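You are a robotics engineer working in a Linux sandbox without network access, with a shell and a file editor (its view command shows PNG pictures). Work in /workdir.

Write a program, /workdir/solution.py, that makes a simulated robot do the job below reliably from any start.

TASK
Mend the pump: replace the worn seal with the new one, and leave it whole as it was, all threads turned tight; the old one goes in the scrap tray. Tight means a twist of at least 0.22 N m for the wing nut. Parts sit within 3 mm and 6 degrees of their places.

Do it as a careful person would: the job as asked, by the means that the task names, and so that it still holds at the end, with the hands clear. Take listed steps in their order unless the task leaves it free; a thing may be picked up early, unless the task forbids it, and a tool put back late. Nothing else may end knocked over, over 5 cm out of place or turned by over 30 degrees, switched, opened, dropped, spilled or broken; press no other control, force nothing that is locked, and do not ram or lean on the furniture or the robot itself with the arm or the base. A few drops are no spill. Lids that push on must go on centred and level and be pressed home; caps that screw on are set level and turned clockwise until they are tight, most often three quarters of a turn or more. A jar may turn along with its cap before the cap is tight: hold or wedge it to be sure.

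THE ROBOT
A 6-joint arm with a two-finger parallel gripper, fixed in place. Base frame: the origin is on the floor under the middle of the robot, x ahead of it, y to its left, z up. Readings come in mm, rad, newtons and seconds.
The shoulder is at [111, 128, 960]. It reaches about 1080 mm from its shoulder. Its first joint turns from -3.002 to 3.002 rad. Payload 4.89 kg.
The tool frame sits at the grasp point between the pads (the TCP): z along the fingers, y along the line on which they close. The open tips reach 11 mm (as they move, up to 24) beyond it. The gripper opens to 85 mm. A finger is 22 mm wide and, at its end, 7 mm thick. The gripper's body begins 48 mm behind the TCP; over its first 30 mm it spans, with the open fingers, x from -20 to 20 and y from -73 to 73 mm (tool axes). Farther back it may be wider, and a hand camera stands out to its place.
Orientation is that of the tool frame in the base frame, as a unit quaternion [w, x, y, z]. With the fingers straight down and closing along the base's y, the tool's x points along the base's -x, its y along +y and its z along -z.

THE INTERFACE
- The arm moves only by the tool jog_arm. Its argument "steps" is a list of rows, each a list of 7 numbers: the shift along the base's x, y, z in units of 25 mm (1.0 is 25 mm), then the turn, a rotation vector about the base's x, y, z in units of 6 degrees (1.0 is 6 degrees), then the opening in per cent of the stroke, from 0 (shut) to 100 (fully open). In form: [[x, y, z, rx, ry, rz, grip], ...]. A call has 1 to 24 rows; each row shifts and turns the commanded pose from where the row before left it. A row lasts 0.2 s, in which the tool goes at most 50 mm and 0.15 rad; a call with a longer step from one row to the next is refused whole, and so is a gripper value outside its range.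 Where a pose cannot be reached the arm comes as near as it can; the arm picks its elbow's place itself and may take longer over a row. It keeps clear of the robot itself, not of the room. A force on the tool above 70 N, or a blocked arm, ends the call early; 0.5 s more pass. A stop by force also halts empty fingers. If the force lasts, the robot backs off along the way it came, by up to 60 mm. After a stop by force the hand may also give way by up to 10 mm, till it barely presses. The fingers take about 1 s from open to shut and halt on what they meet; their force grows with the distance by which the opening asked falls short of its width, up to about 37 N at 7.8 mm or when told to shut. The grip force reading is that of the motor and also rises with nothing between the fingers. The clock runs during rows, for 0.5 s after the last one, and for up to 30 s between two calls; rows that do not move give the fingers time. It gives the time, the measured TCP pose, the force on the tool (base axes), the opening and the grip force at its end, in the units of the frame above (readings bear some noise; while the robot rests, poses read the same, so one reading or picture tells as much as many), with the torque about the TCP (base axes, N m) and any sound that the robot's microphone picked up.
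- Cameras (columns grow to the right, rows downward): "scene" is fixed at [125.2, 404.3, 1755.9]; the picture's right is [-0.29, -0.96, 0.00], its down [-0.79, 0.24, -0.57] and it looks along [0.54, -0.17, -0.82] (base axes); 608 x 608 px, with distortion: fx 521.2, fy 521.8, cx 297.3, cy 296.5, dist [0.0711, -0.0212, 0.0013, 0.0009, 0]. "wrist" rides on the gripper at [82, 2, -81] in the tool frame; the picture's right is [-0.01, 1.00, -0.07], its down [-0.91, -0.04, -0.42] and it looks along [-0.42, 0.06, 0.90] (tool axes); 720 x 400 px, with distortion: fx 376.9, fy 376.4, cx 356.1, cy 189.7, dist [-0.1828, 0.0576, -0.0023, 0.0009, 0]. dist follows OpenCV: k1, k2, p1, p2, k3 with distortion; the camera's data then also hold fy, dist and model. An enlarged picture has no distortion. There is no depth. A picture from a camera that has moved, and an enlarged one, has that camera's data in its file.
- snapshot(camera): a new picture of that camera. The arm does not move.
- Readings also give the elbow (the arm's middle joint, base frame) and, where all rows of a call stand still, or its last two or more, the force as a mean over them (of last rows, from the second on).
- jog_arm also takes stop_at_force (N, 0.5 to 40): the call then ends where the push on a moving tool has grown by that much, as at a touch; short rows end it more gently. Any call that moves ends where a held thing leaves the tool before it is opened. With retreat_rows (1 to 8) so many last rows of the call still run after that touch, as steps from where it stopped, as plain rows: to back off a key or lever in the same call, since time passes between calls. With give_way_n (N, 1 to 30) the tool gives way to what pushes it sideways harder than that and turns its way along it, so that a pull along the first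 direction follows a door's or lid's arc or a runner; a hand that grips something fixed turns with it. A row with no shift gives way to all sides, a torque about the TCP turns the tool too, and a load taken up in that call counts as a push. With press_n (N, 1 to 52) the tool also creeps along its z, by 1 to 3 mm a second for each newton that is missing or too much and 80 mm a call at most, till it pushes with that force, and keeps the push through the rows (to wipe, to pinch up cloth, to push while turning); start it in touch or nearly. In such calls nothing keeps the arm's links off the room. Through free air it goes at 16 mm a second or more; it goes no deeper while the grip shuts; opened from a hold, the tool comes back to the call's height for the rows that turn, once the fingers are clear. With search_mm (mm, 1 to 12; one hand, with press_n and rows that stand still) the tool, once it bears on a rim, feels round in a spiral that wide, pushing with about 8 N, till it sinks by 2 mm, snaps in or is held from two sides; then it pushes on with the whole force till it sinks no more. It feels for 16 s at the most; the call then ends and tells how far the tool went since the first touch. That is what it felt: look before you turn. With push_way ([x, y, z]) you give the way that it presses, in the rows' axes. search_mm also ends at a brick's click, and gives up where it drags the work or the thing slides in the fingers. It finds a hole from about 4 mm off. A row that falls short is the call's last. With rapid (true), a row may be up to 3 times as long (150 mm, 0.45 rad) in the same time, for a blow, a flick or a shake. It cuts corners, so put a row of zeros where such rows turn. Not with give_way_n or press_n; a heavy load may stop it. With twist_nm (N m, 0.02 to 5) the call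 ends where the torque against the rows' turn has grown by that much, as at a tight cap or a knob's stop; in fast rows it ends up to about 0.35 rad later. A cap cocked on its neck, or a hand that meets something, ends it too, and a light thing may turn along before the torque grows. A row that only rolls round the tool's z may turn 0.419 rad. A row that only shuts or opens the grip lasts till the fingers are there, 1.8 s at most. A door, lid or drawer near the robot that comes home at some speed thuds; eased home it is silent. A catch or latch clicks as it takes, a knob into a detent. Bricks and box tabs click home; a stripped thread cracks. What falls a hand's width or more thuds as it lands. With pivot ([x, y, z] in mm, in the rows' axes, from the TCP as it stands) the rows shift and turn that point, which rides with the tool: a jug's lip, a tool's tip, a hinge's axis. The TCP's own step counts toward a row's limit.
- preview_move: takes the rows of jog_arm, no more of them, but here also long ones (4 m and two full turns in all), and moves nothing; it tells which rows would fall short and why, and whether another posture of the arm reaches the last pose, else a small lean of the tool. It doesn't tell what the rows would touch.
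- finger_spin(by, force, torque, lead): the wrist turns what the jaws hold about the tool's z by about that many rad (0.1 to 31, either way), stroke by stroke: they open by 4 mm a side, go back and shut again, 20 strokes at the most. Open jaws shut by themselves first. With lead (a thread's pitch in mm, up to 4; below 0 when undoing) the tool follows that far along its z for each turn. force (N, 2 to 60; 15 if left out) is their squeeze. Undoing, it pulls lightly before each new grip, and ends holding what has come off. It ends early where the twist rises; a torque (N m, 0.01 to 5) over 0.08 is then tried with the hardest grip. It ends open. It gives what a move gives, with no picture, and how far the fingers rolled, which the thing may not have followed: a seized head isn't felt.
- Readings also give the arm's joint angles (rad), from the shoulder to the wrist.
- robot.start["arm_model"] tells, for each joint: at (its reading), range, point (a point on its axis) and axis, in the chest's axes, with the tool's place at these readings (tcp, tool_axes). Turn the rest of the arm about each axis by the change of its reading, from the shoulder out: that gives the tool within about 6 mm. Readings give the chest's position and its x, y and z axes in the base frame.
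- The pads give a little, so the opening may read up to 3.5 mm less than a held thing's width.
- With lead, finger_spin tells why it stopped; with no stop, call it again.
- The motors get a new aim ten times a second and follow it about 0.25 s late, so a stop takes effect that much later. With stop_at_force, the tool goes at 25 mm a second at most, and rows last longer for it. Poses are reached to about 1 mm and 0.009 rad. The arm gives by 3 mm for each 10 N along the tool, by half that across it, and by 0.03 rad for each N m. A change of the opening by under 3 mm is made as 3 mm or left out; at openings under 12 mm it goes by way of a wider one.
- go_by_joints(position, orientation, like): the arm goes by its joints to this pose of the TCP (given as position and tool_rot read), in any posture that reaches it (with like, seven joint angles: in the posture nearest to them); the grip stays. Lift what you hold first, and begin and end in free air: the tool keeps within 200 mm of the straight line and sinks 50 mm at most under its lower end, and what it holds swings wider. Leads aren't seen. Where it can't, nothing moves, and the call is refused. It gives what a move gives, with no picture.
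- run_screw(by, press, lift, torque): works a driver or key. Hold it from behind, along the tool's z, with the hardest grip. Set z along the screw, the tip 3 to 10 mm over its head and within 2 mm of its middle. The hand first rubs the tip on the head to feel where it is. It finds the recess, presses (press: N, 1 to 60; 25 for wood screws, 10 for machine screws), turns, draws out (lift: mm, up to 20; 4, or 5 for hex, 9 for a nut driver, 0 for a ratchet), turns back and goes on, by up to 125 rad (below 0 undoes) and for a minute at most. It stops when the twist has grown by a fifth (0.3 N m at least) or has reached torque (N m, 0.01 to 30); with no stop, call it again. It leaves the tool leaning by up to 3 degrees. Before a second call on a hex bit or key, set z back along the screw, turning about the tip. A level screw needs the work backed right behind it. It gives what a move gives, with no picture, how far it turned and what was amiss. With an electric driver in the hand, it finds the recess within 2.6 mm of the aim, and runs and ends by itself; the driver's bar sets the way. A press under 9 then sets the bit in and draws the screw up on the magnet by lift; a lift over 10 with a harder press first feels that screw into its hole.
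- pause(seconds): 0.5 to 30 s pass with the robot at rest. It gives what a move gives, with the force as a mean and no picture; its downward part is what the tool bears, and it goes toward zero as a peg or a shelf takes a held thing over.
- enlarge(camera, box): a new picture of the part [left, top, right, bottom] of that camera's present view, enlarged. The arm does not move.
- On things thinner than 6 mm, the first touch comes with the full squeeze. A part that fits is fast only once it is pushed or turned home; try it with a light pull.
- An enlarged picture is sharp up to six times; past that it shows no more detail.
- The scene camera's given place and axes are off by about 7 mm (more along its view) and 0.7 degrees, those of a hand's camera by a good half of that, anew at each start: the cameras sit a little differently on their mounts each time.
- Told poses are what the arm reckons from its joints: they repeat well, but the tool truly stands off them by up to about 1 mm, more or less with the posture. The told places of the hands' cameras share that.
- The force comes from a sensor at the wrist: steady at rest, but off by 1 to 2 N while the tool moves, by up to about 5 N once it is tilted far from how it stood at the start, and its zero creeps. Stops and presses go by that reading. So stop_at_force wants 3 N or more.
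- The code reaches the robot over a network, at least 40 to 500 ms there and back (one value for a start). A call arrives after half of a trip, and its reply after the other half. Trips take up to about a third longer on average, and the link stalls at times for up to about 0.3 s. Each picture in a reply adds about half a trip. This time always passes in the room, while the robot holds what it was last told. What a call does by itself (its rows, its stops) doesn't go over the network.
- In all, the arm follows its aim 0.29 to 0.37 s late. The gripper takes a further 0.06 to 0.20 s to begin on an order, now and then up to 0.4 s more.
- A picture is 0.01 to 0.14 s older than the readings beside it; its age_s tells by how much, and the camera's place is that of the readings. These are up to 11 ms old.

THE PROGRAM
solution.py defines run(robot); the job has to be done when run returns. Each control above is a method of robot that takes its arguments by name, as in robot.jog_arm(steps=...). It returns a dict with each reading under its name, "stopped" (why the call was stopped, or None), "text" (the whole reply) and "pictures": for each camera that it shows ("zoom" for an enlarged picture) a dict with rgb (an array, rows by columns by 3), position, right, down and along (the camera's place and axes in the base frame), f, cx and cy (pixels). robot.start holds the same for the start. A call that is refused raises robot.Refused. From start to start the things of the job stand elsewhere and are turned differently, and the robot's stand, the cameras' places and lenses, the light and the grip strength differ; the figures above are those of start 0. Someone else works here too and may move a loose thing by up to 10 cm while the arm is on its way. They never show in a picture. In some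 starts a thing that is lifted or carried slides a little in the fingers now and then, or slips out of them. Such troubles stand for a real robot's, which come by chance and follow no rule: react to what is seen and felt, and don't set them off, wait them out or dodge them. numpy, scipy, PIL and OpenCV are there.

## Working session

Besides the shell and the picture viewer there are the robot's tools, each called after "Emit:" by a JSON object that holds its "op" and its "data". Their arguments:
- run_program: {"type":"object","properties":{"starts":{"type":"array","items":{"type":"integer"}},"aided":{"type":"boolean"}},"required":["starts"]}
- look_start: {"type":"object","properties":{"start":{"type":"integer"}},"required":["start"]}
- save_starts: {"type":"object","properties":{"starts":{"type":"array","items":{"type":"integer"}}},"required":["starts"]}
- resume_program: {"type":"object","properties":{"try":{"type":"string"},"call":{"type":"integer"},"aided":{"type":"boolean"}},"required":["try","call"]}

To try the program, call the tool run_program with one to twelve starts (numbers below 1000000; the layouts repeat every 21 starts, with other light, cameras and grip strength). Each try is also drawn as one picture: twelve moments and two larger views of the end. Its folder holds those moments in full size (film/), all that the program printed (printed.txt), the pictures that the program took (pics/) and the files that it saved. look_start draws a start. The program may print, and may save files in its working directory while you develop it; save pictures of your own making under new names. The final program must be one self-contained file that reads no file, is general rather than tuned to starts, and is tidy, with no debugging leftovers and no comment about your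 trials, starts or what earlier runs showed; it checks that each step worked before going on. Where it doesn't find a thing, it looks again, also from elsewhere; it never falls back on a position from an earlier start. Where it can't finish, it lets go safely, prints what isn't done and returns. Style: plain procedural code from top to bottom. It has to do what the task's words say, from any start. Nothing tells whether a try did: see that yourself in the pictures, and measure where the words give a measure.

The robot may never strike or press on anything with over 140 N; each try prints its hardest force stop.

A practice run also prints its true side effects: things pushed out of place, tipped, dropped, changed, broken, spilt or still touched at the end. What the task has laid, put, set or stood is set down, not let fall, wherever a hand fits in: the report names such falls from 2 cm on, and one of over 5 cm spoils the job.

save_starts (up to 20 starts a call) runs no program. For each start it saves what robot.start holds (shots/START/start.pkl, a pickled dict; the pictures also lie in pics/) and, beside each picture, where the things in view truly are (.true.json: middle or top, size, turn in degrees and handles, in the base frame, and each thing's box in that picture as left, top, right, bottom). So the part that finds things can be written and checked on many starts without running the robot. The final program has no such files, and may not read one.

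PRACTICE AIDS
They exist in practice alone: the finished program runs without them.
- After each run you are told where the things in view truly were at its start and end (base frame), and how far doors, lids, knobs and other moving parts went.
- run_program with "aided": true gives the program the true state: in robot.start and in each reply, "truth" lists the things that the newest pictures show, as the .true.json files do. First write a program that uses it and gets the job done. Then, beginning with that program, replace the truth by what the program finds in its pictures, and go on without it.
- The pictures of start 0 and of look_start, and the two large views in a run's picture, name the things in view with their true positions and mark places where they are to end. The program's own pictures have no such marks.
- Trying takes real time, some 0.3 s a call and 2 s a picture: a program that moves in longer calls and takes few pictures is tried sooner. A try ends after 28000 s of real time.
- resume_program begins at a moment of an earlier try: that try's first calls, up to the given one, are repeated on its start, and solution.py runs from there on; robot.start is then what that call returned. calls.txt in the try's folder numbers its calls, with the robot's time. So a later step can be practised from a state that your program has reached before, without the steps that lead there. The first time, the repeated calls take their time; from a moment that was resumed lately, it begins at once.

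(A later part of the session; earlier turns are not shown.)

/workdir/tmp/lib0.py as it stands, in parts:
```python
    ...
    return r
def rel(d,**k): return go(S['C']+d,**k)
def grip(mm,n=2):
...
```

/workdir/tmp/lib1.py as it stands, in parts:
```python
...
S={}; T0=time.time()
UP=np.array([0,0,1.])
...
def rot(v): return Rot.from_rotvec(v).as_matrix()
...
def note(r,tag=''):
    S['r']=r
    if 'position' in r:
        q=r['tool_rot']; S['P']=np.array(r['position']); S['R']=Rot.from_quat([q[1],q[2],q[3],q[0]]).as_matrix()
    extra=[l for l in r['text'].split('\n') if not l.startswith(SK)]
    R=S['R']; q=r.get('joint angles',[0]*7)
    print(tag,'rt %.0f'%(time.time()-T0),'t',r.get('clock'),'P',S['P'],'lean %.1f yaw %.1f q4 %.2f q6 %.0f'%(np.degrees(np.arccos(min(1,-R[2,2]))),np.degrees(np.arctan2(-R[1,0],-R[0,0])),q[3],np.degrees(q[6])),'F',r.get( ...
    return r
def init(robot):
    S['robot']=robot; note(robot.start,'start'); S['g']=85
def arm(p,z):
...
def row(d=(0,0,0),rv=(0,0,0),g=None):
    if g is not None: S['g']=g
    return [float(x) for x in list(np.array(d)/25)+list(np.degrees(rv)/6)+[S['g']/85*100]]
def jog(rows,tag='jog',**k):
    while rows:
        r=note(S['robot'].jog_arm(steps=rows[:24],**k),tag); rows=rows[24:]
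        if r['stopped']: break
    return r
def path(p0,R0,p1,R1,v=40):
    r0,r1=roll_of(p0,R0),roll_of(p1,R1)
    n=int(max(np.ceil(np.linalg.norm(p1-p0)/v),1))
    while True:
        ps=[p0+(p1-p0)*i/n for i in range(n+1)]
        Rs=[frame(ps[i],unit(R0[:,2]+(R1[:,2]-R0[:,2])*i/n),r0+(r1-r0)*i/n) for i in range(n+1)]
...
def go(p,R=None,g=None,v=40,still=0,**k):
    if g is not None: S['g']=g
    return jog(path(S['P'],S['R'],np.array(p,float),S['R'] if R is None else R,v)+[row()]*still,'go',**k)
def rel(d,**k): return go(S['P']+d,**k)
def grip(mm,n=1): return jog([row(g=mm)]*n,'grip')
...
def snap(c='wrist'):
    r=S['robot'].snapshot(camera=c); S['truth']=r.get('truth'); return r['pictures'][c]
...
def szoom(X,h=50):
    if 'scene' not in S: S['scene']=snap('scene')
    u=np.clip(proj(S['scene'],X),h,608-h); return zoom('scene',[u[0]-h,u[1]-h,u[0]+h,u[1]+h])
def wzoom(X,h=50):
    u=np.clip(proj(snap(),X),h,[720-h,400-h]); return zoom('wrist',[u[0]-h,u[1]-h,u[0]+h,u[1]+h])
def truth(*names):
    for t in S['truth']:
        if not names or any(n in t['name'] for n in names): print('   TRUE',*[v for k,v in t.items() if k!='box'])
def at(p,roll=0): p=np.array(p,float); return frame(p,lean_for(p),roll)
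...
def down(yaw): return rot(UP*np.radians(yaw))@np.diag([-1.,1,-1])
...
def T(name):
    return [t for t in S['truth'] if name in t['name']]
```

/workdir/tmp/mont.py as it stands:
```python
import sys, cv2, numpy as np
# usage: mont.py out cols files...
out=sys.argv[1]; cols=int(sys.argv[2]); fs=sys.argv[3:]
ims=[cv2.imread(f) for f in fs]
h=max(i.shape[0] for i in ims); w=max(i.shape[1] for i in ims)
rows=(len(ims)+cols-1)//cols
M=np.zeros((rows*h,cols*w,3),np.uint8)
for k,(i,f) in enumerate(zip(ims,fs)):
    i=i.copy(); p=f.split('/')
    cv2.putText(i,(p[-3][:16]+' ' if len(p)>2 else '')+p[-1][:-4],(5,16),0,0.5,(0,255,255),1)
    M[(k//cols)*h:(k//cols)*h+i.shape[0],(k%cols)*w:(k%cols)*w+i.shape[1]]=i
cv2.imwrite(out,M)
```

```bash
cd /workdir; head -75 runs/009_start5/printed.txt | cut -c1-160; tail -2 runs/009_start5/calls.txt; python3 tmp/mont.py tmp/m.png 4 $(ls runs/009_start5/pics/*zoom.png | tail -n +2)
```

```text
start rt 0 t 280.2 P [ 876.6  235.  1027.3] lean 0.3 yaw 6.9 q4 0.38 q6 0 F [-1.2, -0.1, -3.6] T [0.01, -0.19, -0.01] w 40.0 g 38.1 ['6.08 times; it has an f, c
go rt 4 t 283.5 P [ 599.5  640.7 1027.8] lean 0.3 yaw 22.0 q4 0.52 q6 19 F [-0.2, -0.4, -2.1] T [0.07, -0.03, -0.02] w 40.0 g 37.5 
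go rt 6 t 285.6 P [600.3 639.8 839.2] lean 0.2 yaw 21.9 q4 0.90 q6 19 F [-0.55, 0.25, -2.99] T [0.04, -0.13, 0.0] w 40.0 g 38.1 
go rt 9 t 288.2 P [599.9 640.  827.3] lean 0.3 yaw 22.0 q4 0.91 q6 19 F [-0.5, 0.2, -1.9] T [-0.03, -0.08, 0.0] w 40.0 g 37.5 ["stopped in row 10: the force on 
grip rt 10 t 289.5 P [599.9 640.  827.4] lean 0.2 yaw 21.9 q4 0.91 q6 19 F [-0.44, 0.0, -0.15] T [-0.02, -0.06, -0.01] w 60.1 g 0.0 
go rt 10 t 290.6 P [599.8 639.8 887.3] lean 0.2 yaw 21.9 q4 0.85 q6 19 F [-1.7, -0.4, -0.7] T [0.05, -0.24, -0.01] w 60.1 g 0.1 
go rt 11 t 291.9 P [599.9 640.1 999.7] lean 0.2 yaw 21.9 q4 0.62 q6 19 F [-0.4, 0.4, -0.6] T [-0.06, -0.06, -0.01] w 60.1 g 0.1 
go rt 13 t 295.3 P [877.5 234.6 970.2] lean 0.2 yaw 22.0 q4 0.59 q6 -15 F [-0.9, 0.5, -0.5] T [-0.08, -0.14, -0.03] w 40.0 g 0.1 
go rt 14 t 297.0 P [875.4 235.  929.1] lean 0.1 yaw 22.0 q4 0.70 q6 -15 F [-0.4, -0.1, 0.4] T [0.03, -0.04, -0.03] w 40.0 g 0.0 
go rt 14 t 297.9 P [876.5 235.3 929.2] lean 0.1 yaw 22.0 q4 0.69 q6 -15 F [-0.6, 0.0, 0.1] T [-0.02, -0.08, -0.01] w 40.0 g 0.1 
go rt 15 t 298.8 P [877.  234.6 928.5] lean 0.1 yaw 22.0 q4 0.69 q6 -15 F [-1.0, 0.3, 0.0] T [-0.06, -0.15, -0.01] w 40.0 g 0.1 
go rt 15 t 299.7 P [875.5 235.4 929.4] lean 0.1 yaw 22.0 q4 0.70 q6 -15 F [-0.7, -0.3, 0.0] T [0.04, -0.1, 0.0] w 40.0 g 0.0 
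go rt 16 t 300.6 P [877.1 234.8 928.5] lean 0.1 yaw 22.0 q4 0.69 q6 -15 F [-0.4, -0.2, 0.3] T [0.03, -0.07, -0.01] w 40.0 g 0.1 
grip rt 18 t 302.1 P [876.8 234.9 928.2] lean 0.3 yaw 22.4 q4 0.68 q6 -15 F [-1.0, 0.3, 0.07] T [0.0, -0.08, 0.0] w 23.5 g 37.9 
go rt 21 t 304.8 P [877.1 235.  978.1] lean 0.3 yaw 22.4 q4 0.56 q6 -15 F [-1.1, 0.1, -2.5] T [0.0, -0.16, -0.02] w 23.5 g 37.5 
go rt 23 t 307.5 P [639.6 540.2 981.1] lean 0.3 yaw 21.9 q4 0.94 q6 11 F [0.1, -0.4, -2.4] T [0.08, 0.02, -0.02] w 23.5 g 37.7 
go rt 25 t 309.2 P [615.6 519.8 792.3] lean 0.5 yaw 22.0 q4 1.30 q6 11 F [-1.3, -0.5, 3.7] T [0.14, -0.28, 0.02] w 23.5 g 37.6 
go rt 26 t 310.4 P [615.7 519.8 792.3] lean 0.3 yaw 21.9 q4 1.29 q6 11 F [-0.7, -0.5, 1.0] T [0.08, -0.17, 0.01] w 23.5 g 37.3 ["stopped in row 3: the force on 
grip rt 27 t 311.7 P [615.8 519.9 792.3] lean 0.4 yaw 21.9 q4 1.29 q6 11 F [-0.73, -0.17, 0.21] T [0.0, -0.11, 0.0] w 40.0 g 0.1 
go rt 28 t 312.8 P [615.4 519.9 842.4] lean 0.3 yaw 21.9 q4 1.25 q6 11 F [-0.9, 0.4, -1.0] T [-0.07, -0.11, -0.04] w 40.0 g 0.0 
   TRUE brass impeller [615.0, 520.0, 763.0] [81.0, 81.0, 21.0] -68.0 18 [739.0, 788.0]
   TRUE pump casing [596.0, 637.0, 783.0] [124.0, 152.0, 83.0] -53.0 0 [741.0, 824.0]
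   TRUE scrap tray [714.0, 510.0, 753.0] [125.0, 95.0, 23.0] -62.0 0 [741.0, 764.0]
go rt 30 t 314.5 P [614.4 519.5 979.7] lean 0.3 yaw 21.9 q4 1.09 q6 11 F [-0.9, -0.6, -0.3] T [0.06, -0.14, -0.01] w 40.0 g 0.1 
go rt 31 t 317.3 P [876.7 235.1 959.4] lean 0.3 yaw 22.0 q4 0.62 q6 -15 F [-1.3, 0.2, -0.8] T [-0.04, -0.18, 0.0] w 42.9 g 0.0 
go rt 34 t 320.8 P [876.9 235.3 904.4] lean 0.3 yaw 22.0 q4 0.74 q6 -15 F [-0.8, 0.3, 0.9] T [-0.03, -0.1, 0.0] w 42.9 g 0.0 
go rt 35 t 321.8 P [876.2 235.  903.8] lean 0.3 yaw 22.0 q4 0.75 q6 -15 F [-0.9, 0.1, 0.3] T [-0.02, -0.12, 0.0] w 42.9 g 0.1 
grip rt 37 t 323.5 P [876.7 235.1 903.7] lean 0.2 yaw 22.0 q4 0.73 q6 -15 F [-0.96, -0.04, 0.26] T [0.01, -0.14, 0.0] w 27.3 g 37.8 
go rt 40 t 325.7 P [876.7 234.9 914. ] lean 0.2 yaw 22.0 q4 0.72 q6 -15 F [-0.2, 0.03, -0.35] T [0.02, -0.06, -0.03] w 27.3 g 37.8 
go rt 41 t 328.4 P [876.4 235.1 963.9] lean 0.2 yaw 22.0 q4 0.61 q6 -15 F [-0.4, 0.1, -0.6] T [0.01, -0.06, -0.02] w 27.3 g 38.1 
   TRUE seal spring [876.0, 235.0, 947.0] [27.0, 27.0, 14.0] -68.0 0 [940.0, 954.0]
   TRUE worn seal [876.0, 235.0, 872.0] [29.0, 29.0, 15.0] -68.0 0 [865.0, 880.0]
go rt 44 t 330.9 P [850.6 369.1 963.6] lean 0.2 yaw 22.0 q4 0.40 q6 -6 F [-0.9, -0.4, -0.3] T [0.06, -0.16, -0.01] w 27.3 g 38.1 
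go rt 46 t 333.5 P [849.4 371.5 780.3] lean 0.3 yaw 22.0 q4 0.72 q6 -6 F [-0.4, -0.2, -0.2] T [0.0, -0.04, 0.0] w 27.3 g 37.7 
go rt 48 t 336.4 P [849.3 371.2 765.1] lean 0.3 yaw 22.0 q4 0.73 q6 -6 F [-0.4, -0.7, 0.7] T [0.09, -0.09, 0.01] w 27.3 g 37.6 ["stopped in row 11: the force on
grip rt 49 t 337.7 P [849.2 371.2 765.1] lean 0.3 yaw 22.0 q4 0.73 q6 -6 F [-0.64, -0.67, 0.3] T [0.11, -0.11, 0.01] w 42.0 g 0.1 
go rt 49 t 338.8 P [849.5 371.3 815.2] lean 0.3 yaw 22.0 q4 0.70 q6 -6 F [-0.6, -0.1, 0.3] T [0.03, -0.1, -0.01] w 42.0 g 0.0 
   TRUE seal spring [849.0, 371.0, 748.0] [27.0, 27.0, 14.0] -68.0 0 [741.0, 755.0]
go rt 51 t 340.6 P [850.  369.3 979.7] lean 0.3 yaw 22.0 q4 0.35 q6 -6 F [-0.3, 0.2, -0.8] T [-0.01, -0.03, 0.0] w 42.0 g 0.2 
go rt 52 t 342.3 P [876.3 234.9 960.1] lean 0.1 yaw 22.0 q4 0.63 q6 -15 F [-0.3, 0.2, -0.3] T [-0.03, -0.04, -0.02] w 42.0 g 0.1 
go rt 55 t 346.2 P [876.2 235.  890.3] lean 0.2 yaw 22.0 q4 0.76 q6 -15 F [-0.2, 0.4, 0.3] T [-0.04, -0.05, -0.02] w 42.0 g 0.1 
grip rt 57 t 347.8 P [876.2 235.1 890.5] lean 0.1 yaw 22.0 q4 0.76 q6 -15 F [-0.42, 0.47, 0.31] T [-0.02, -0.1, -0.01] w 29.3 g 37.4 
go rt 59 t 349.0 P [876.2 235.1 890.6] lean 0.0 yaw 22.0 q4 0.76 q6 -15 F [-0.2, 0.3, -6.7] T [-0.03, -0.04, -0.02] w 29.3 g 38.2 
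go rt 60 t 350.1 P [876.4 235.4 895.8] lean 0.1 yaw 22.0 q4 0.75 q6 -15 F [-0.8, -0.1, -7.1] T [0.01, -0.08, -0.03] w 29.3 g 38.0 
go rt 61 t 351.2 P [876.7 235.3 901.9] lean 0.1 yaw 22.0 q4 0.74 q6 -15 F [-0.2, 0.1, -7.2] T [-0.05, 0.01, -0.02] w 29.3 g 38.2 
go rt 62 t 352.3 P [876.6 234.9 905.7] lean 0.1 yaw 22.0 q4 0.74 q6 -15 F [-0.4, -0.3, -7.9] T [0.03, -0.01, -0.03] w 29.3 g 37.5 
go rt 63 t 353.4 P [876.8 235.2 909.5] lean 0.1 yaw 22.0 q4 0.73 q6 -15 F [-0.4, -0.1, -7.5] T [0.01, -0.03, 0.0] w 29.3 g 37.9 
go rt 65 t 354.5 P [876.7 235.2 914. ] lean 0.2 yaw 22.0 q4 0.72 q6 -15 F [-1.6, -0.1, -6.4] T [-0.01, -0.1, 0.0] w 29.3 g 37.4 
go rt 68 t 357.4 P [876.2 234.9 963.1] lean 0.1 yaw 22.0 q4 0.61 q6 -15 F [-0.8, -0.2, -1.4] T [0.03, -0.11, 0.01] w 29.3 g 38.3 
   TRUE pool pump motor [880.0, 237.0, 834.0] [142.0, 149.0, 185.0] -68.0 0 [741.0, 926.0]
   TRUE worn seal [876.0, 235.0, 945.0] [29.0, 29.0, 15.0] -68.0 0 [938.0, 952.0]
go rt 72 t 360.1 P [713.4 510.2 964. ] lean 0.3 yaw 22.0 q4 0.75 q6 7 F [-0.1, -1.0, -0.1] T [0.13, -0.02, -0.01] w 29.3 g 38.4 
go rt 73 t 361.8 P [714.8 510.4 785.3] lean 0.3 yaw 22.0 q4 0.98 q6 7 F [-0.5, 0.0, -0.3] T [0.01, -0.07, 0.01] w 29.3 g 37.7 
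go rt 76 t 364.6 P [714.7 510.6 770. ] lean 0.2 yaw 22.0 q4 0.98 q6 7 F [-0.1, -0.5, 0.6] T [0.07, -0.05, 0.01] w 29.3 g 37.6 ["stopped in row 11: the force on 
grip rt 77 t 365.7 P [714.7 510.5 770. ] lean 0.3 yaw 22.0 q4 0.98 q6 7 F [-0.45, -0.44, 0.0] T [0.06, -0.08, 0.0] w 42.0 g 0.1 
go rt 77 t 366.8 P [714.1 510.3 839.7] lean 0.3 yaw 22.0 q4 0.94 q6 7 F [-0.1, 0.5, 0.1] T [-0.07, -0.01, 0.01] w 42.0 g 0.0 
   TRUE worn seal [715.0, 511.0, 752.0] [29.0, 29.0, 15.0] -68.0 0 [745.0, 759.0]
go rt 78 t 368.4 P [714.4 509.1 980.2] lean 0.3 yaw 22.0 q4 0.72 q6 7 F [-0.9, -0.1, -0.6] T [0.03, -0.13, 0.0] w 42.0 g 0.1 
go rt 80 t 371.6 P [875.4 236.2 960.1] lean 0.3 yaw 22.0 q4 0.63 q6 -15 F [-0.6, -0.1, -0.3] T [0.0, -0.08, -0.02] w 42.0 g 0.1 
go rt 82 t 373.2 P [905.7  87.5 960.3] lean 0.4 yaw 22.0 q4 0.61 q6 -25 F [-1.4, -0.3, 0.0] T [0.03, -0.21, -0.01] w 42.0 g 0.1 
go rt 83 t 375.6 P [935.1  88.  815.7] lean 0.2 yaw 22.0 q4 0.64 q6 -25 F [-0.9, -0.6, 0.2] T [0.08, -0.11, 0.0] w 44.9 g 0.1 
go rt 84 t 377.5 P [935.   87.9 768.2] lean 0.1 yaw 22.0 q4 0.68 q6 -25 F [-0.2, -0.6, 0.2] T [0.08, -0.04, 0.01] w 44.9 g 0.1 
grip rt 86 t 378.8 P [934.9  87.9 768.4] lean 0.2 yaw 22.0 q4 0.68 q6 -25 F [-0.34, -0.6, 0.51] T [0.05, -0.03, 0.0] w 24.9 g 37.8 
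go rt 87 t 379.9 P [935.3  88.2 818.3] lean 0.2 yaw 22.0 q4 0.64 q6 -25 F [-0.1, -0.3, -1.1] T [0.03, -0.02, 0.0] w 24.9 g 37.7 
   TRUE new seal [935.0, 88.0, 800.0] [29.0, 29.0, 15.0] 178.0 0 [793.0, 807.0]
go rt 90 t 381.6 P [904.1  87.5 963.2] lean 0.1 yaw 22.0 q4 0.62 q6 -25 F [-0.2, 0.0, -0.8] T [0.0, -0.02, -0.02] w 24.9 g 37.9 
go rt 91 t 383.2 P [876.4 235.7 964.4] lean 0.1 yaw 22.0 q4 0.61 q6 -15 F [-0.8, -0.6, 0.0] T [0.09, -0.11, 0.0] w 24.9 g 37.3 
go rt 92 t 384.3 P [876.8 234.4 944.5] lean 0.1 yaw 22.0 q4 0.66 q6 -15 F [-0.1, -0.5, 0.2] T [0.08, -0.02, -0.02] w 24.9 g 37.0 
go rt 93 t 385.2 P [876.4 235.4 943.2] lean 0.1 yaw 22.0 q4 0.66 q6 -15 F [-0.5, -0.9, 0.0] T [0.12, -0.07, 0.0] w 24.9 g 37.5 
go rt 93 t 386.1 P [875.5 234.9 944.4] lean 0.1 yaw 22.0 q4 0.67 q6 -15 F [-0.5, -0.5, -0.2] T [0.07, -0.07, 0.0] w 24.9 g 38.1 
go rt 94 t 387.0 P [876.3 235.2 944.1] lean 0.4 yaw 22.0 q4 0.66 q6 -15 F [-0.6, -0.4, -0.1] T [0.06, -0.1, -0.02] w 24.9 g 38.2 
   TRUE new seal [876.0, 235.0, 926.0] [29.0, 29.0, 15.0] 178.0 0 [918.0, 933.0]
go rt 97 t 388.8 P [876.2 235.  936.3] lean 0.4 yaw 22.0 q4 0.68 q6 -15 F [0.6, 0.9, 0.3] T [-0.11, -0.01, 0.01] w 24.9 g 38.3 ["stopped in row 6: the force on 
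   TRUE new seal [876.0, 235.0, 918.0] [29.0, 29.0, 15.0] 178.0 0 [910.0, 925.0]
press rt 99 t 390.6 P [876.3 235.  934.6] lean 0.5 yaw 22.0 q4 0.68 q6 -15 F [-1.26, 0.68, 7.54] T [-0.13, -0.04, 0.01] w 24.9 g 38.4 
232 396.2 s snapshot
233 396.2 s enlarge
```

View /workdir/tmp/m.png

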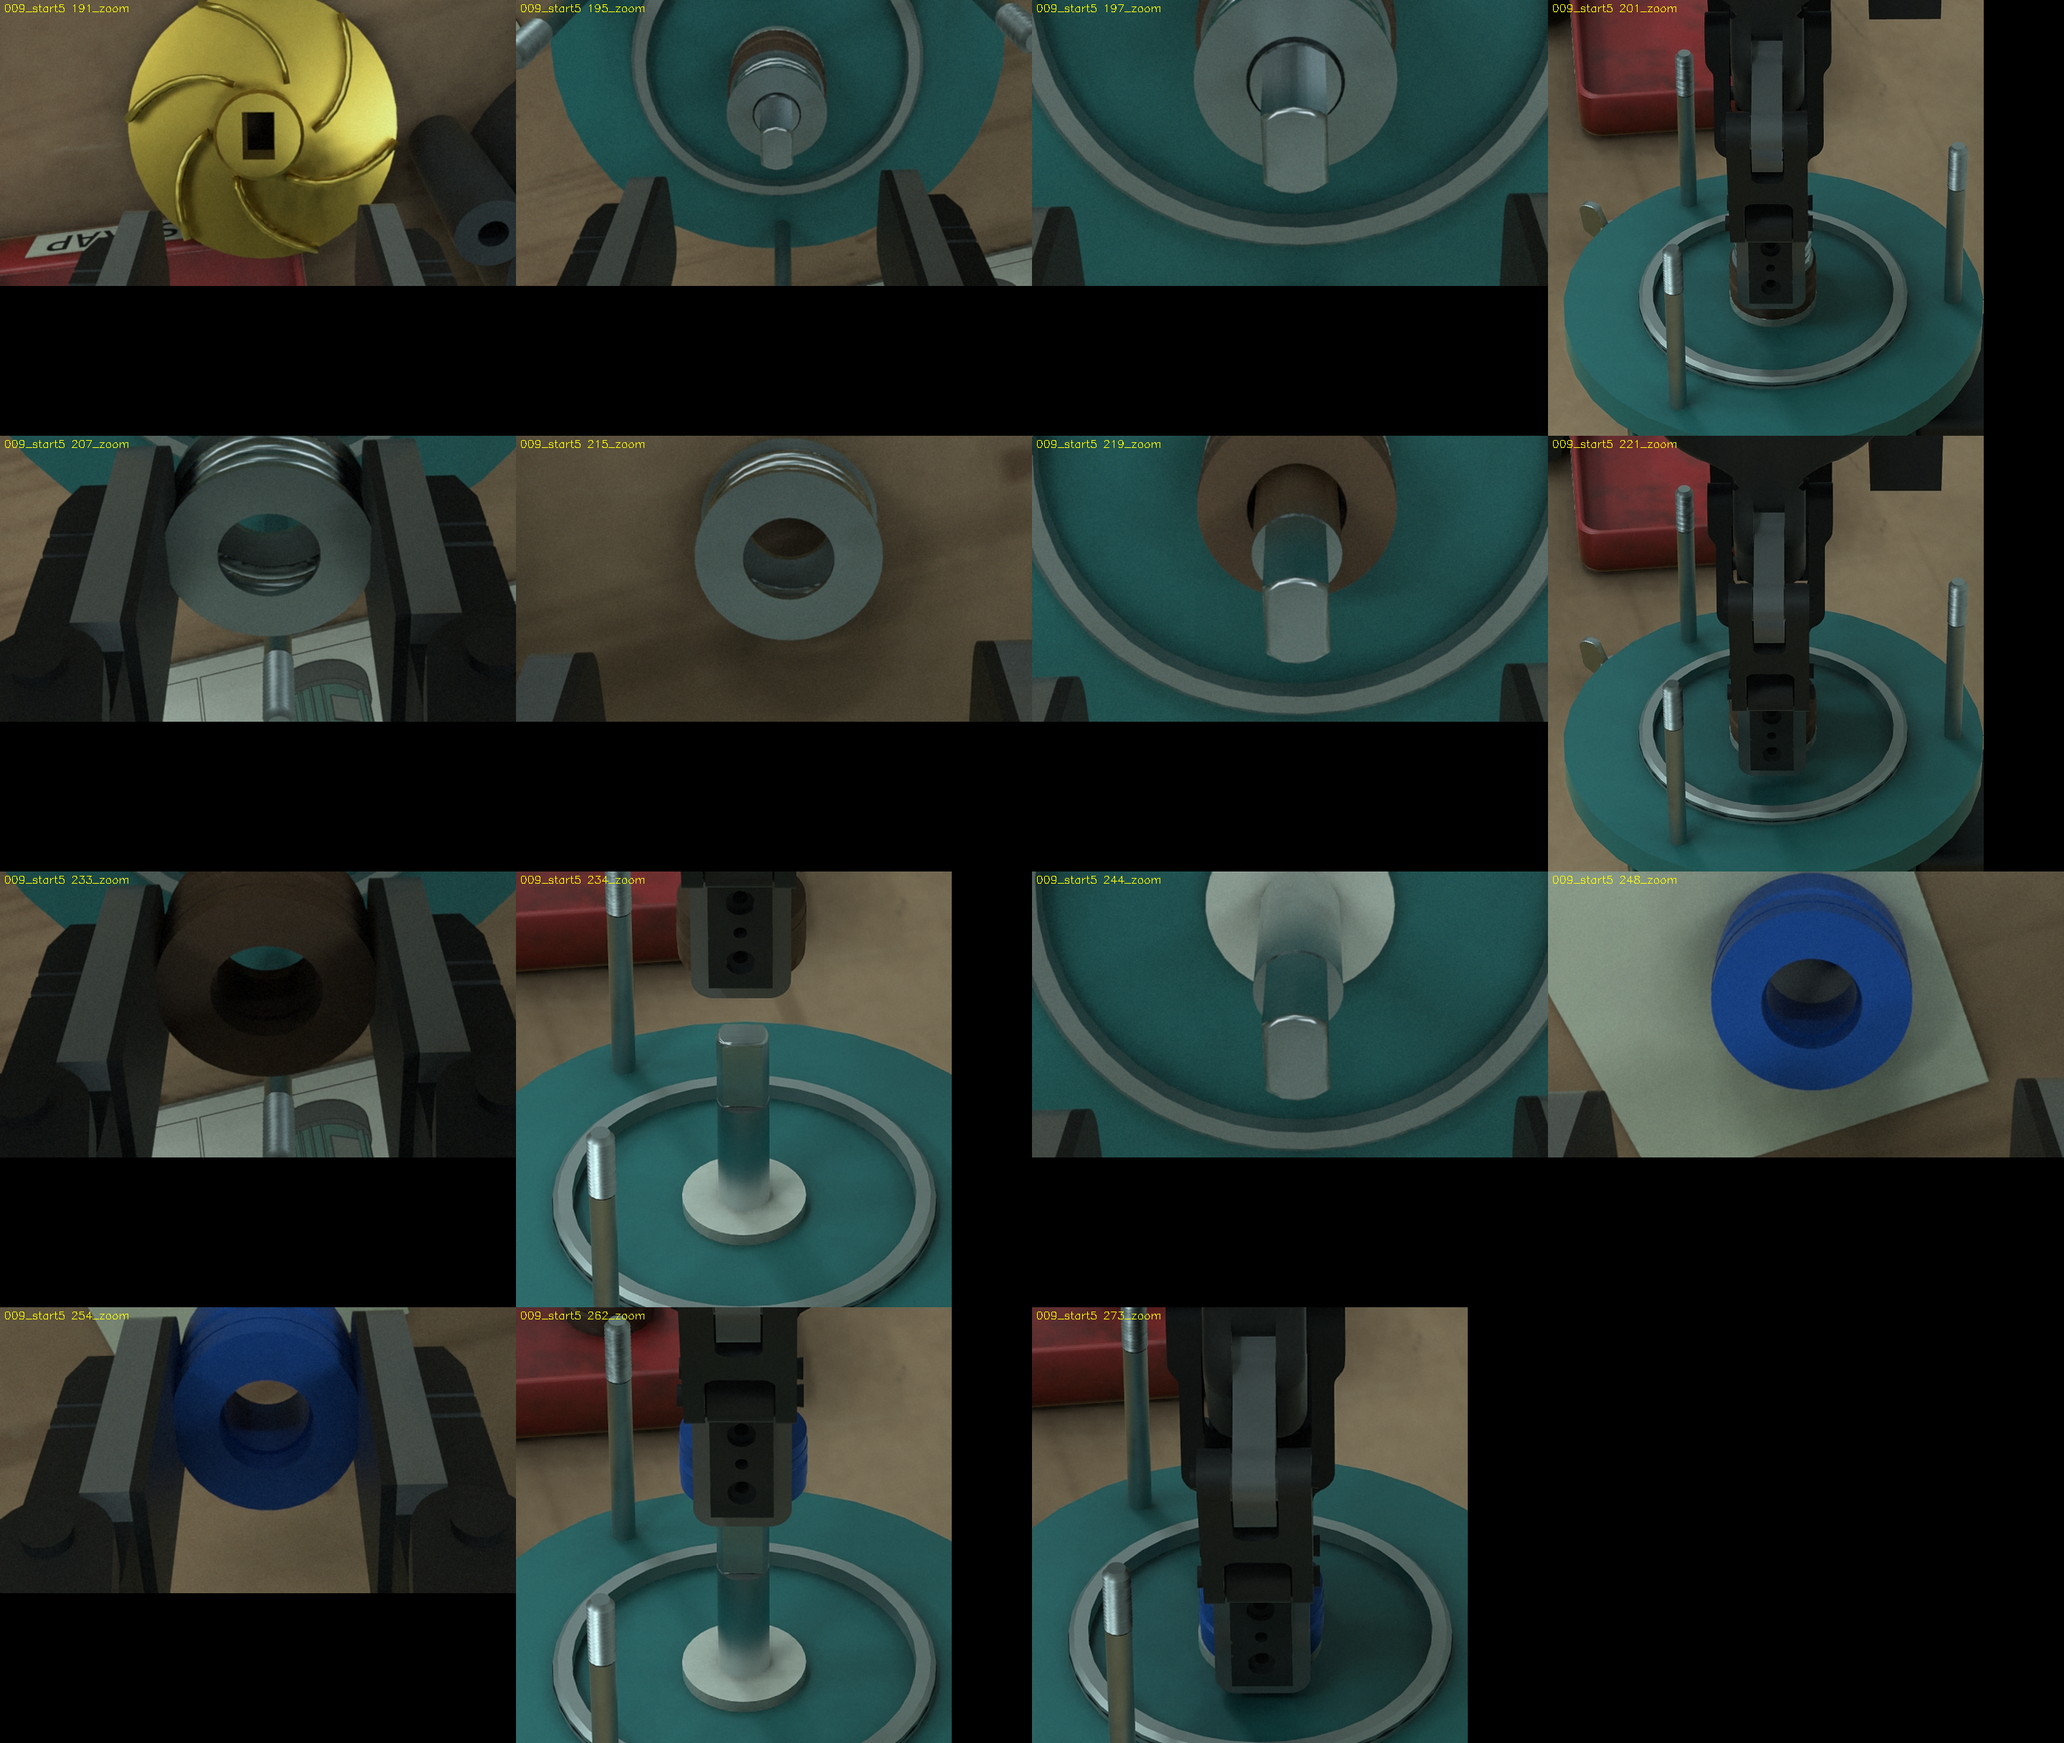

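```bash
cd /workdir; python3 - <<'E'
s=open('tmp/lib1.py').read()
s=s.replace("note(robot.start,'start'); S['g']=85","note(robot.start,'start'); S['g']=85; S['C']=S['P'].copy(); S['CR']=S['R']")
s=s.replace("""        r=note(S['robot'].jog_arm(steps=rows[:24],**k),tag); rows=rows[24:]
""","""        r=note(S['robot'].jog_arm(steps=rows[:24],**k),tag)
        for x in rows[:24]:
            S['C']=S['C']+25*np.array(x[:3]); S['CR']=rot(np.radians(x[3:6])*6)@S['CR']
        e=S['P']-S['C']; S['C']=S['P']-np.clip(0.75*e,-1,1)
        if r['stopped'] or 'press_n' in k: S['C'][2]=S['P'][2]
        e=Rot.from_matrix(S['R']@S['CR'].T).as_rotvec(); S['CR']=rot(-np.clip(0.75*e,-0.008,0.008))@S['R']
        rows=rows[24:]
""").replace("return jog(path(S['P'],S['R'],np.array(p,float),S['R'] if R is None else R,v)","return jog(path(S['C'],S['CR'],np.array(p,float),S['CR'] if R is None else R,v)").replace("go(S['P']+d","go(S['C']+d")
open('tmp/lib1.py','w').write(s)
E
cat tmp/lib1.py - > solution.py <<'E'
def probe(c,z,R,offs,name):
    for o in offs:
        Rr=rot(UP*np.radians(o[2]))@R
        p=c+R@[o[0],o[1],0]; go(p+(z+4)*UP,Rr); go(p+(z-6)*UP,v=1.5,stop_at_force=6); print('##',name,o,'depth %.1f'%(z-S['P'][2]),R.T@(S['P']-c)); 
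        if o is offs[-1]: break
        go([*S['C'][:2],z+4],v=5)
def run(robot):
    init(robot); S['g']=0
    c=np.array([876.3,235.1,0]); R=down(22)
    go([580,670,1027],R); go([580,670,835]); rel([0,0,-25],v=2,stop_at_force=5); grip(60)
    go([580,670,1000]); go(c+970*UP,R,g=40); go(c+929*UP,v=10); grip(0); rel([0,0,50],v=10)
    go([620,560,980],R);go([605,545,800],R); rel([0,0,-35],v=3,stop_at_force=5); grip(40); rel([0,0,50]); wzoom([605,545,760],90); truth('impel','tray','casing')
    go([605,545,980]); go(c+960*UP,R,g=42); go(c+904*UP,R,v=15); grip(0)
    rel([0,0,60],v=10)
    go([850,370,964],R); go([850,370,772],R); rel([0,0,-25],v=2,stop_at_force=5); grip(42)
    go([850,370,980]); go(c+960*UP,R,g=42); go(c+890*UP,R,v=15); grip(0)
    go(c+964*UP,R,v=5)
    go([714,510,964],R); go([714,510,778],R); rel([0,0,-25],v=2,stop_at_force=5); grip(42)
    go([714,510,980])
    s=np.array([935,88,0.]); go(s+980*UP-[40,0,0],R); go(s+815*UP,R,g=45); go(s+770*UP,R,v=10); grip(27.5); rel([0,0,50]); wzoom(S['P']-15*UP,60); truth('new')
    go(s+964*UP-[30,0,0],R); go(c+964*UP,R)
    probe(c,939,R,[(0,0,0),(1,0,0),(0,1,0),(1.5,1.5,0)],'seal')
    jog([row()]*2,'search',press_n=12,search_mm=4); snap(); truth('new')
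    grip(0); go([*S['C'][:2],885],v=4,stop_at_force=30); snap(); truth('new','motor')
    grip(42); go(c+964*UP)
    go([850,370,964],R); go([850,370,790],R); go([850,370,766],v=8); grip(0); go([850,370,964]); go(c+964*UP,R)
    probe(c,938,R,[(0,0,0),(1,0,0),(0,1,0),(-1,0,0),(0,-1,0),(1.5,1.5,0)],'spring')
    jog([row()]*2,'search',press_n=8,search_mm=4); snap(); truth('spring')
    go([*S['C'][:2],900],v=4,stop_at_force=10); grip(42); go(c+964*UP); snap(); truth('spring','motor')
    go([605,545,964],R); go([605,545,800],R); go([605,545,776],v=8); grip(0); go([605,545,974]); go(c+974*UP,R)
    probe(c,948,R,[(0,0,0),(1,0,0),(0,1,0),(-1,0,0),(0,-1,0),(0,0,4),(0,0,8),(1.5,1.5,2)],'impeller')
    jog([row()]*2,'search',press_n=8,search_mm=4); snap(); truth('impel')
    go([*S['C'][:2],920],v=4,stop_at_force=10); grip(42); go(c+974*UP); snap(); truth('impel','motor')
    go([580,670,974],R,g=60); go([580,670,860]); go([580,670,828],v=8); grip(0); go([580,670,1027]); go(c+1027*UP,down(7)); snap(); truth('casing')
    probe(c,1013,down(7),[(0,0,0),(1,0,0),(0,1,0),(-1.5,0,0),(0,-1.5,0),(0,0,1),(0,0,-2),(1.5,1.5,0.5)],'casing')
    jog([row()]*2,'search',press_n=8,search_mm=4); snap(); truth('casing')
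    go([*S['C'][:2],940],v=4,stop_at_force=15); snap(); truth('casing','motor'); grip(60); go(c+1000*UP); snap(); truth('casing','motor')
    n=np.array([828.7,272,0]); R=down(-4)
    go([750,371,980],R,g=30); go([750,371,790]); go([750,370.6,767],v=8); grip(0); go([750,371,980]); R=at(n+960*UP,-3.02); go(n+980*UP,R)
    go(n+960*UP); go(n+940*UP,v=1.5,stop_at_force=4); snap(); truth('nut'); szoom(n+930*UP,30)
    z=S['P'][2]
    for i in range(10):
        a=3.02-S['r']['joint angles'][6]
        r=jog([row(g=0)]+[row(-UP*(2 if i==0 else 1)/15,-UP*a/15)]*15,'turn',twist_nm=0.15); snap(); truth('nut')
        if r['stopped']: break
        if i==0: jog([row(3*UP),row()],'pull')
        z-=1
        h=n+(z+24)*UP; Rh=at(h,3.02)
        jog([row(g=32)]+path(S['C'],S['CR'],h,Rh)+[row(rv=-Rh[:,2]*6.04/15)]*15,'back')
        go(n+z*UP,R,v=12)
    jog([row()]*3); snap(); truth('nut','motor')
E
```

```text
(no output)
```

Emit:
{"op": "resume_program", "data": {"try": "007_start5", "call": 133, "aided": true}}

```text
start 5: the program ran to its end; ended at 603 s after 183 calls; force stops 0; side effects: pp casing is still touched; picture: runs/010_start5/film.png
truly, at the start (base frame, mm): pool pump motor middle [880.0, 236.0, 834.0], turned -68.0 degrees; new seal middle [935.0, 88.0, 750.0], turned 178.0 degrees; pump casing middle [871.0, 233.0, 904.0], turned -68.0 degrees; wing nut middle [932.0, 258.0, 929.0], turned 68.0 degrees; wing nut middle [829.0, 272.0, 927.0], turned -68.0 degrees; wing nut middle [868.0, 175.0, 928.0], turned -164.0 degrees; tray top [714.0, 510.0, 745.0], turned -62.0 degrees
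truly, at the end (base frame, mm): pool pump motor middle [868.0, 230.0, 834.0], turned -57.0 degrees; seal spring middle [861.0, 202.0, 871.0], turned 41.0 degrees; pump casing middle [861.0, 223.0, 944.0], turned -56.0 degrees; wing nut middle [800.0, 390.0, 751.0], turned 177.0 degrees; wing nut middle [766.0, 222.0, 748.0], turned 120.0 degrees; wing nut middle [861.0, 100.0, 751.0], turned -24.0 degrees; worn seal middle [714.0, 511.0, 752.0], turned -68.0 degrees; tray top [715.0, 510.0, 745.0], turned -62.0 degrees; seal card middle [937.0, 76.0, 742.0], turned -49.0 degrees; scrap tray middle [715.0, 510.0, 753.0], turned -62.0 degrees; pump leaflet middle [1173.0, 342.0, 879.0], turned -52.0 degrees
truly, parts that move: white mailer right inner wall turns from 90 (shut) to 0 (open) degrees: 0 at the start, 0 to 0 on the way, 0 at the end; white mailer right wall top turns from 90 (shut) to 0 (open) degrees: 0 at the start, 0 to 0 on the way, 0 at the end; white mailer right back ear turns from 90 (shut) to 0 (open) degrees: 0 at the start, 0 to 0 on the way, 0 at the end; white mailer right outer wall turns from 90 (shut) to 0 (open) degrees: 0 at the start, 0 to 0 on the way, 0 at the end; white mailer right lid wing turns from 90 (shut) to 0 (open) degrees: 0 at the start, 0 to 0 on the way, 0 at the end
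4.6 983.1] lean 0.6 yaw -177.0 q4 0.80 q6 -173 F [-13.1, 5.3, 4.7] T [0.04, 0.1, -0.03] w 14.3 g 37.6 
go rt 347 t 577.8 P [826.6 275.5 964.6] lean 0.5 yaw -176.6 q4 0.83 q6 -173 F [-15.7, 11.7, 11.3] T [0.11, -0.01, 0.17] w 14.1 g 38.2 
go rt 352 t 580.6 P [824.7 278.2 949.6] lean 1.2 yaw -175.8 q4 0.86 q6 -174 F [-12.0, 5.2, -2.8] T [0.15, 0.0, 0.09] w 14.1 g 38.0 ["stopped in row 11: the force on the tool changed by as much as was asked; the commanded pose now lies on the row's line, as far along as the tool got"]
   TRUE wing nut [800.0, 390.0, 751.0] [34.0, 15.0, 21.0] 177.0 0 [741.0, 762.0]
   TRUE wing nut [822.0, 278.0, 933.0] [34.0, 15.0, 21.0] -154.0 11 [920.0, 947.0]
   TRUE wing nut [861.0, 100.0, 751.0] [34.0, 15.0, 21.0] -24.0 0 [741.0, 762.0]
turn rt 365 t 586.0 P [826.7 280.2 950.3] lean 1.2 yaw -162.8 q4 0.86 q6 173 F [-1.1, 13.8, 0.1] T [0.18, -0.08, 0.15] w 13.6 g 37.8 
   TRUE wing nut [800.0, 390.0, 751.0] [34.0, 15.0, 21.0] 177.0 0 [741.0, 762.0]
   TRUE wing nut [827.0, 281.0, 934.0] [34.0, 15.0, 21.0] -141.0 3 [923.0, 946.0]
   TRUE wing nut [861.0, 100.0, 751.0] [34.0, 15.0, 21.0] -24.0 0 [741.0, 762.0]
pull rt 368 t 587.1 P [827.  280.1 951.2] lean 1.3 yaw -162.7 q4 0.86 q6 173 F [-2.1, 12.6, -3.0] T [0.21, -0.04, 0.11] w 13.6 g 37.8 
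back rt 376 t 593.1 P [826.6 269.9 974.6] lean 0.6 yaw -177.5 q4 0.81 q6 -173 F [-12.9, 3.9, 2.6] T [-0.03, 0.03, -0.21] w 33.7 g 0.1 
go rt 379 t 595.3 P [828.5 271.8 955. ] lean 1.0 yaw -177.2 q4 0.86 q6 -173 F [-13.4, 7.2, 11.3] T [-0.33, -0.21, -0.19] w 36.3 g 0.1 
turn rt 386 t 601.3 P [830.8 270.5 955.9] lean 1.1 yaw 169.9 q4 0.85 q6 -160 F [-2.6, 1.1, 0.5] T [0.08, -0.17, 0.01] w 33.7 g 20.1 ['stopped in row 4: the torque grew by the amount asked; the commanded pose is now the measured one']
   TRUE wing nut [800.0, 390.0, 751.0] [34.0, 15.0, 21.0] 177.0 0 [741.0, 762.0]
   TRUE wing nut [766.0, 222.0, 748.0] [34.0, 15.0, 21.0] 120.0 90 [736.0, 760.0]
   TRUE wing nut [861.0, 100.0, 751.0] [34.0, 15.0, 21.0] -24.0 0 [741.0, 762.0]
jog rt 388 t 602.7 P [830.6 271.3 955.8] lean 1.1 yaw 170.4 q4 0.85 q6 -160 F [-0.63, -0.46, -0.04] T [0.03, -0.1, 0.02] w 33.7 g 20.0 
   TRUE pool pump motor [868.0, 230.0, 834.0] [142.0, 149.0, 185.0] -57.0 0 [741.0, 926.0]
   TRUE wing nut [800.0, 390.0, 751.0] [34.0, 15.0, 21.0] 177.0 0 [741.0, 762.0]
   TRUE wing nut [766.0, 222.0, 748.0] [34.0, 15.0, 21.0] 120.0 90 [736.0, 760.0]
   TRUE wing nut [861.0, 100.0, 751.0] [34.0, 15.0, 21.0] -24.0 0 [741.0, 762.0]
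```

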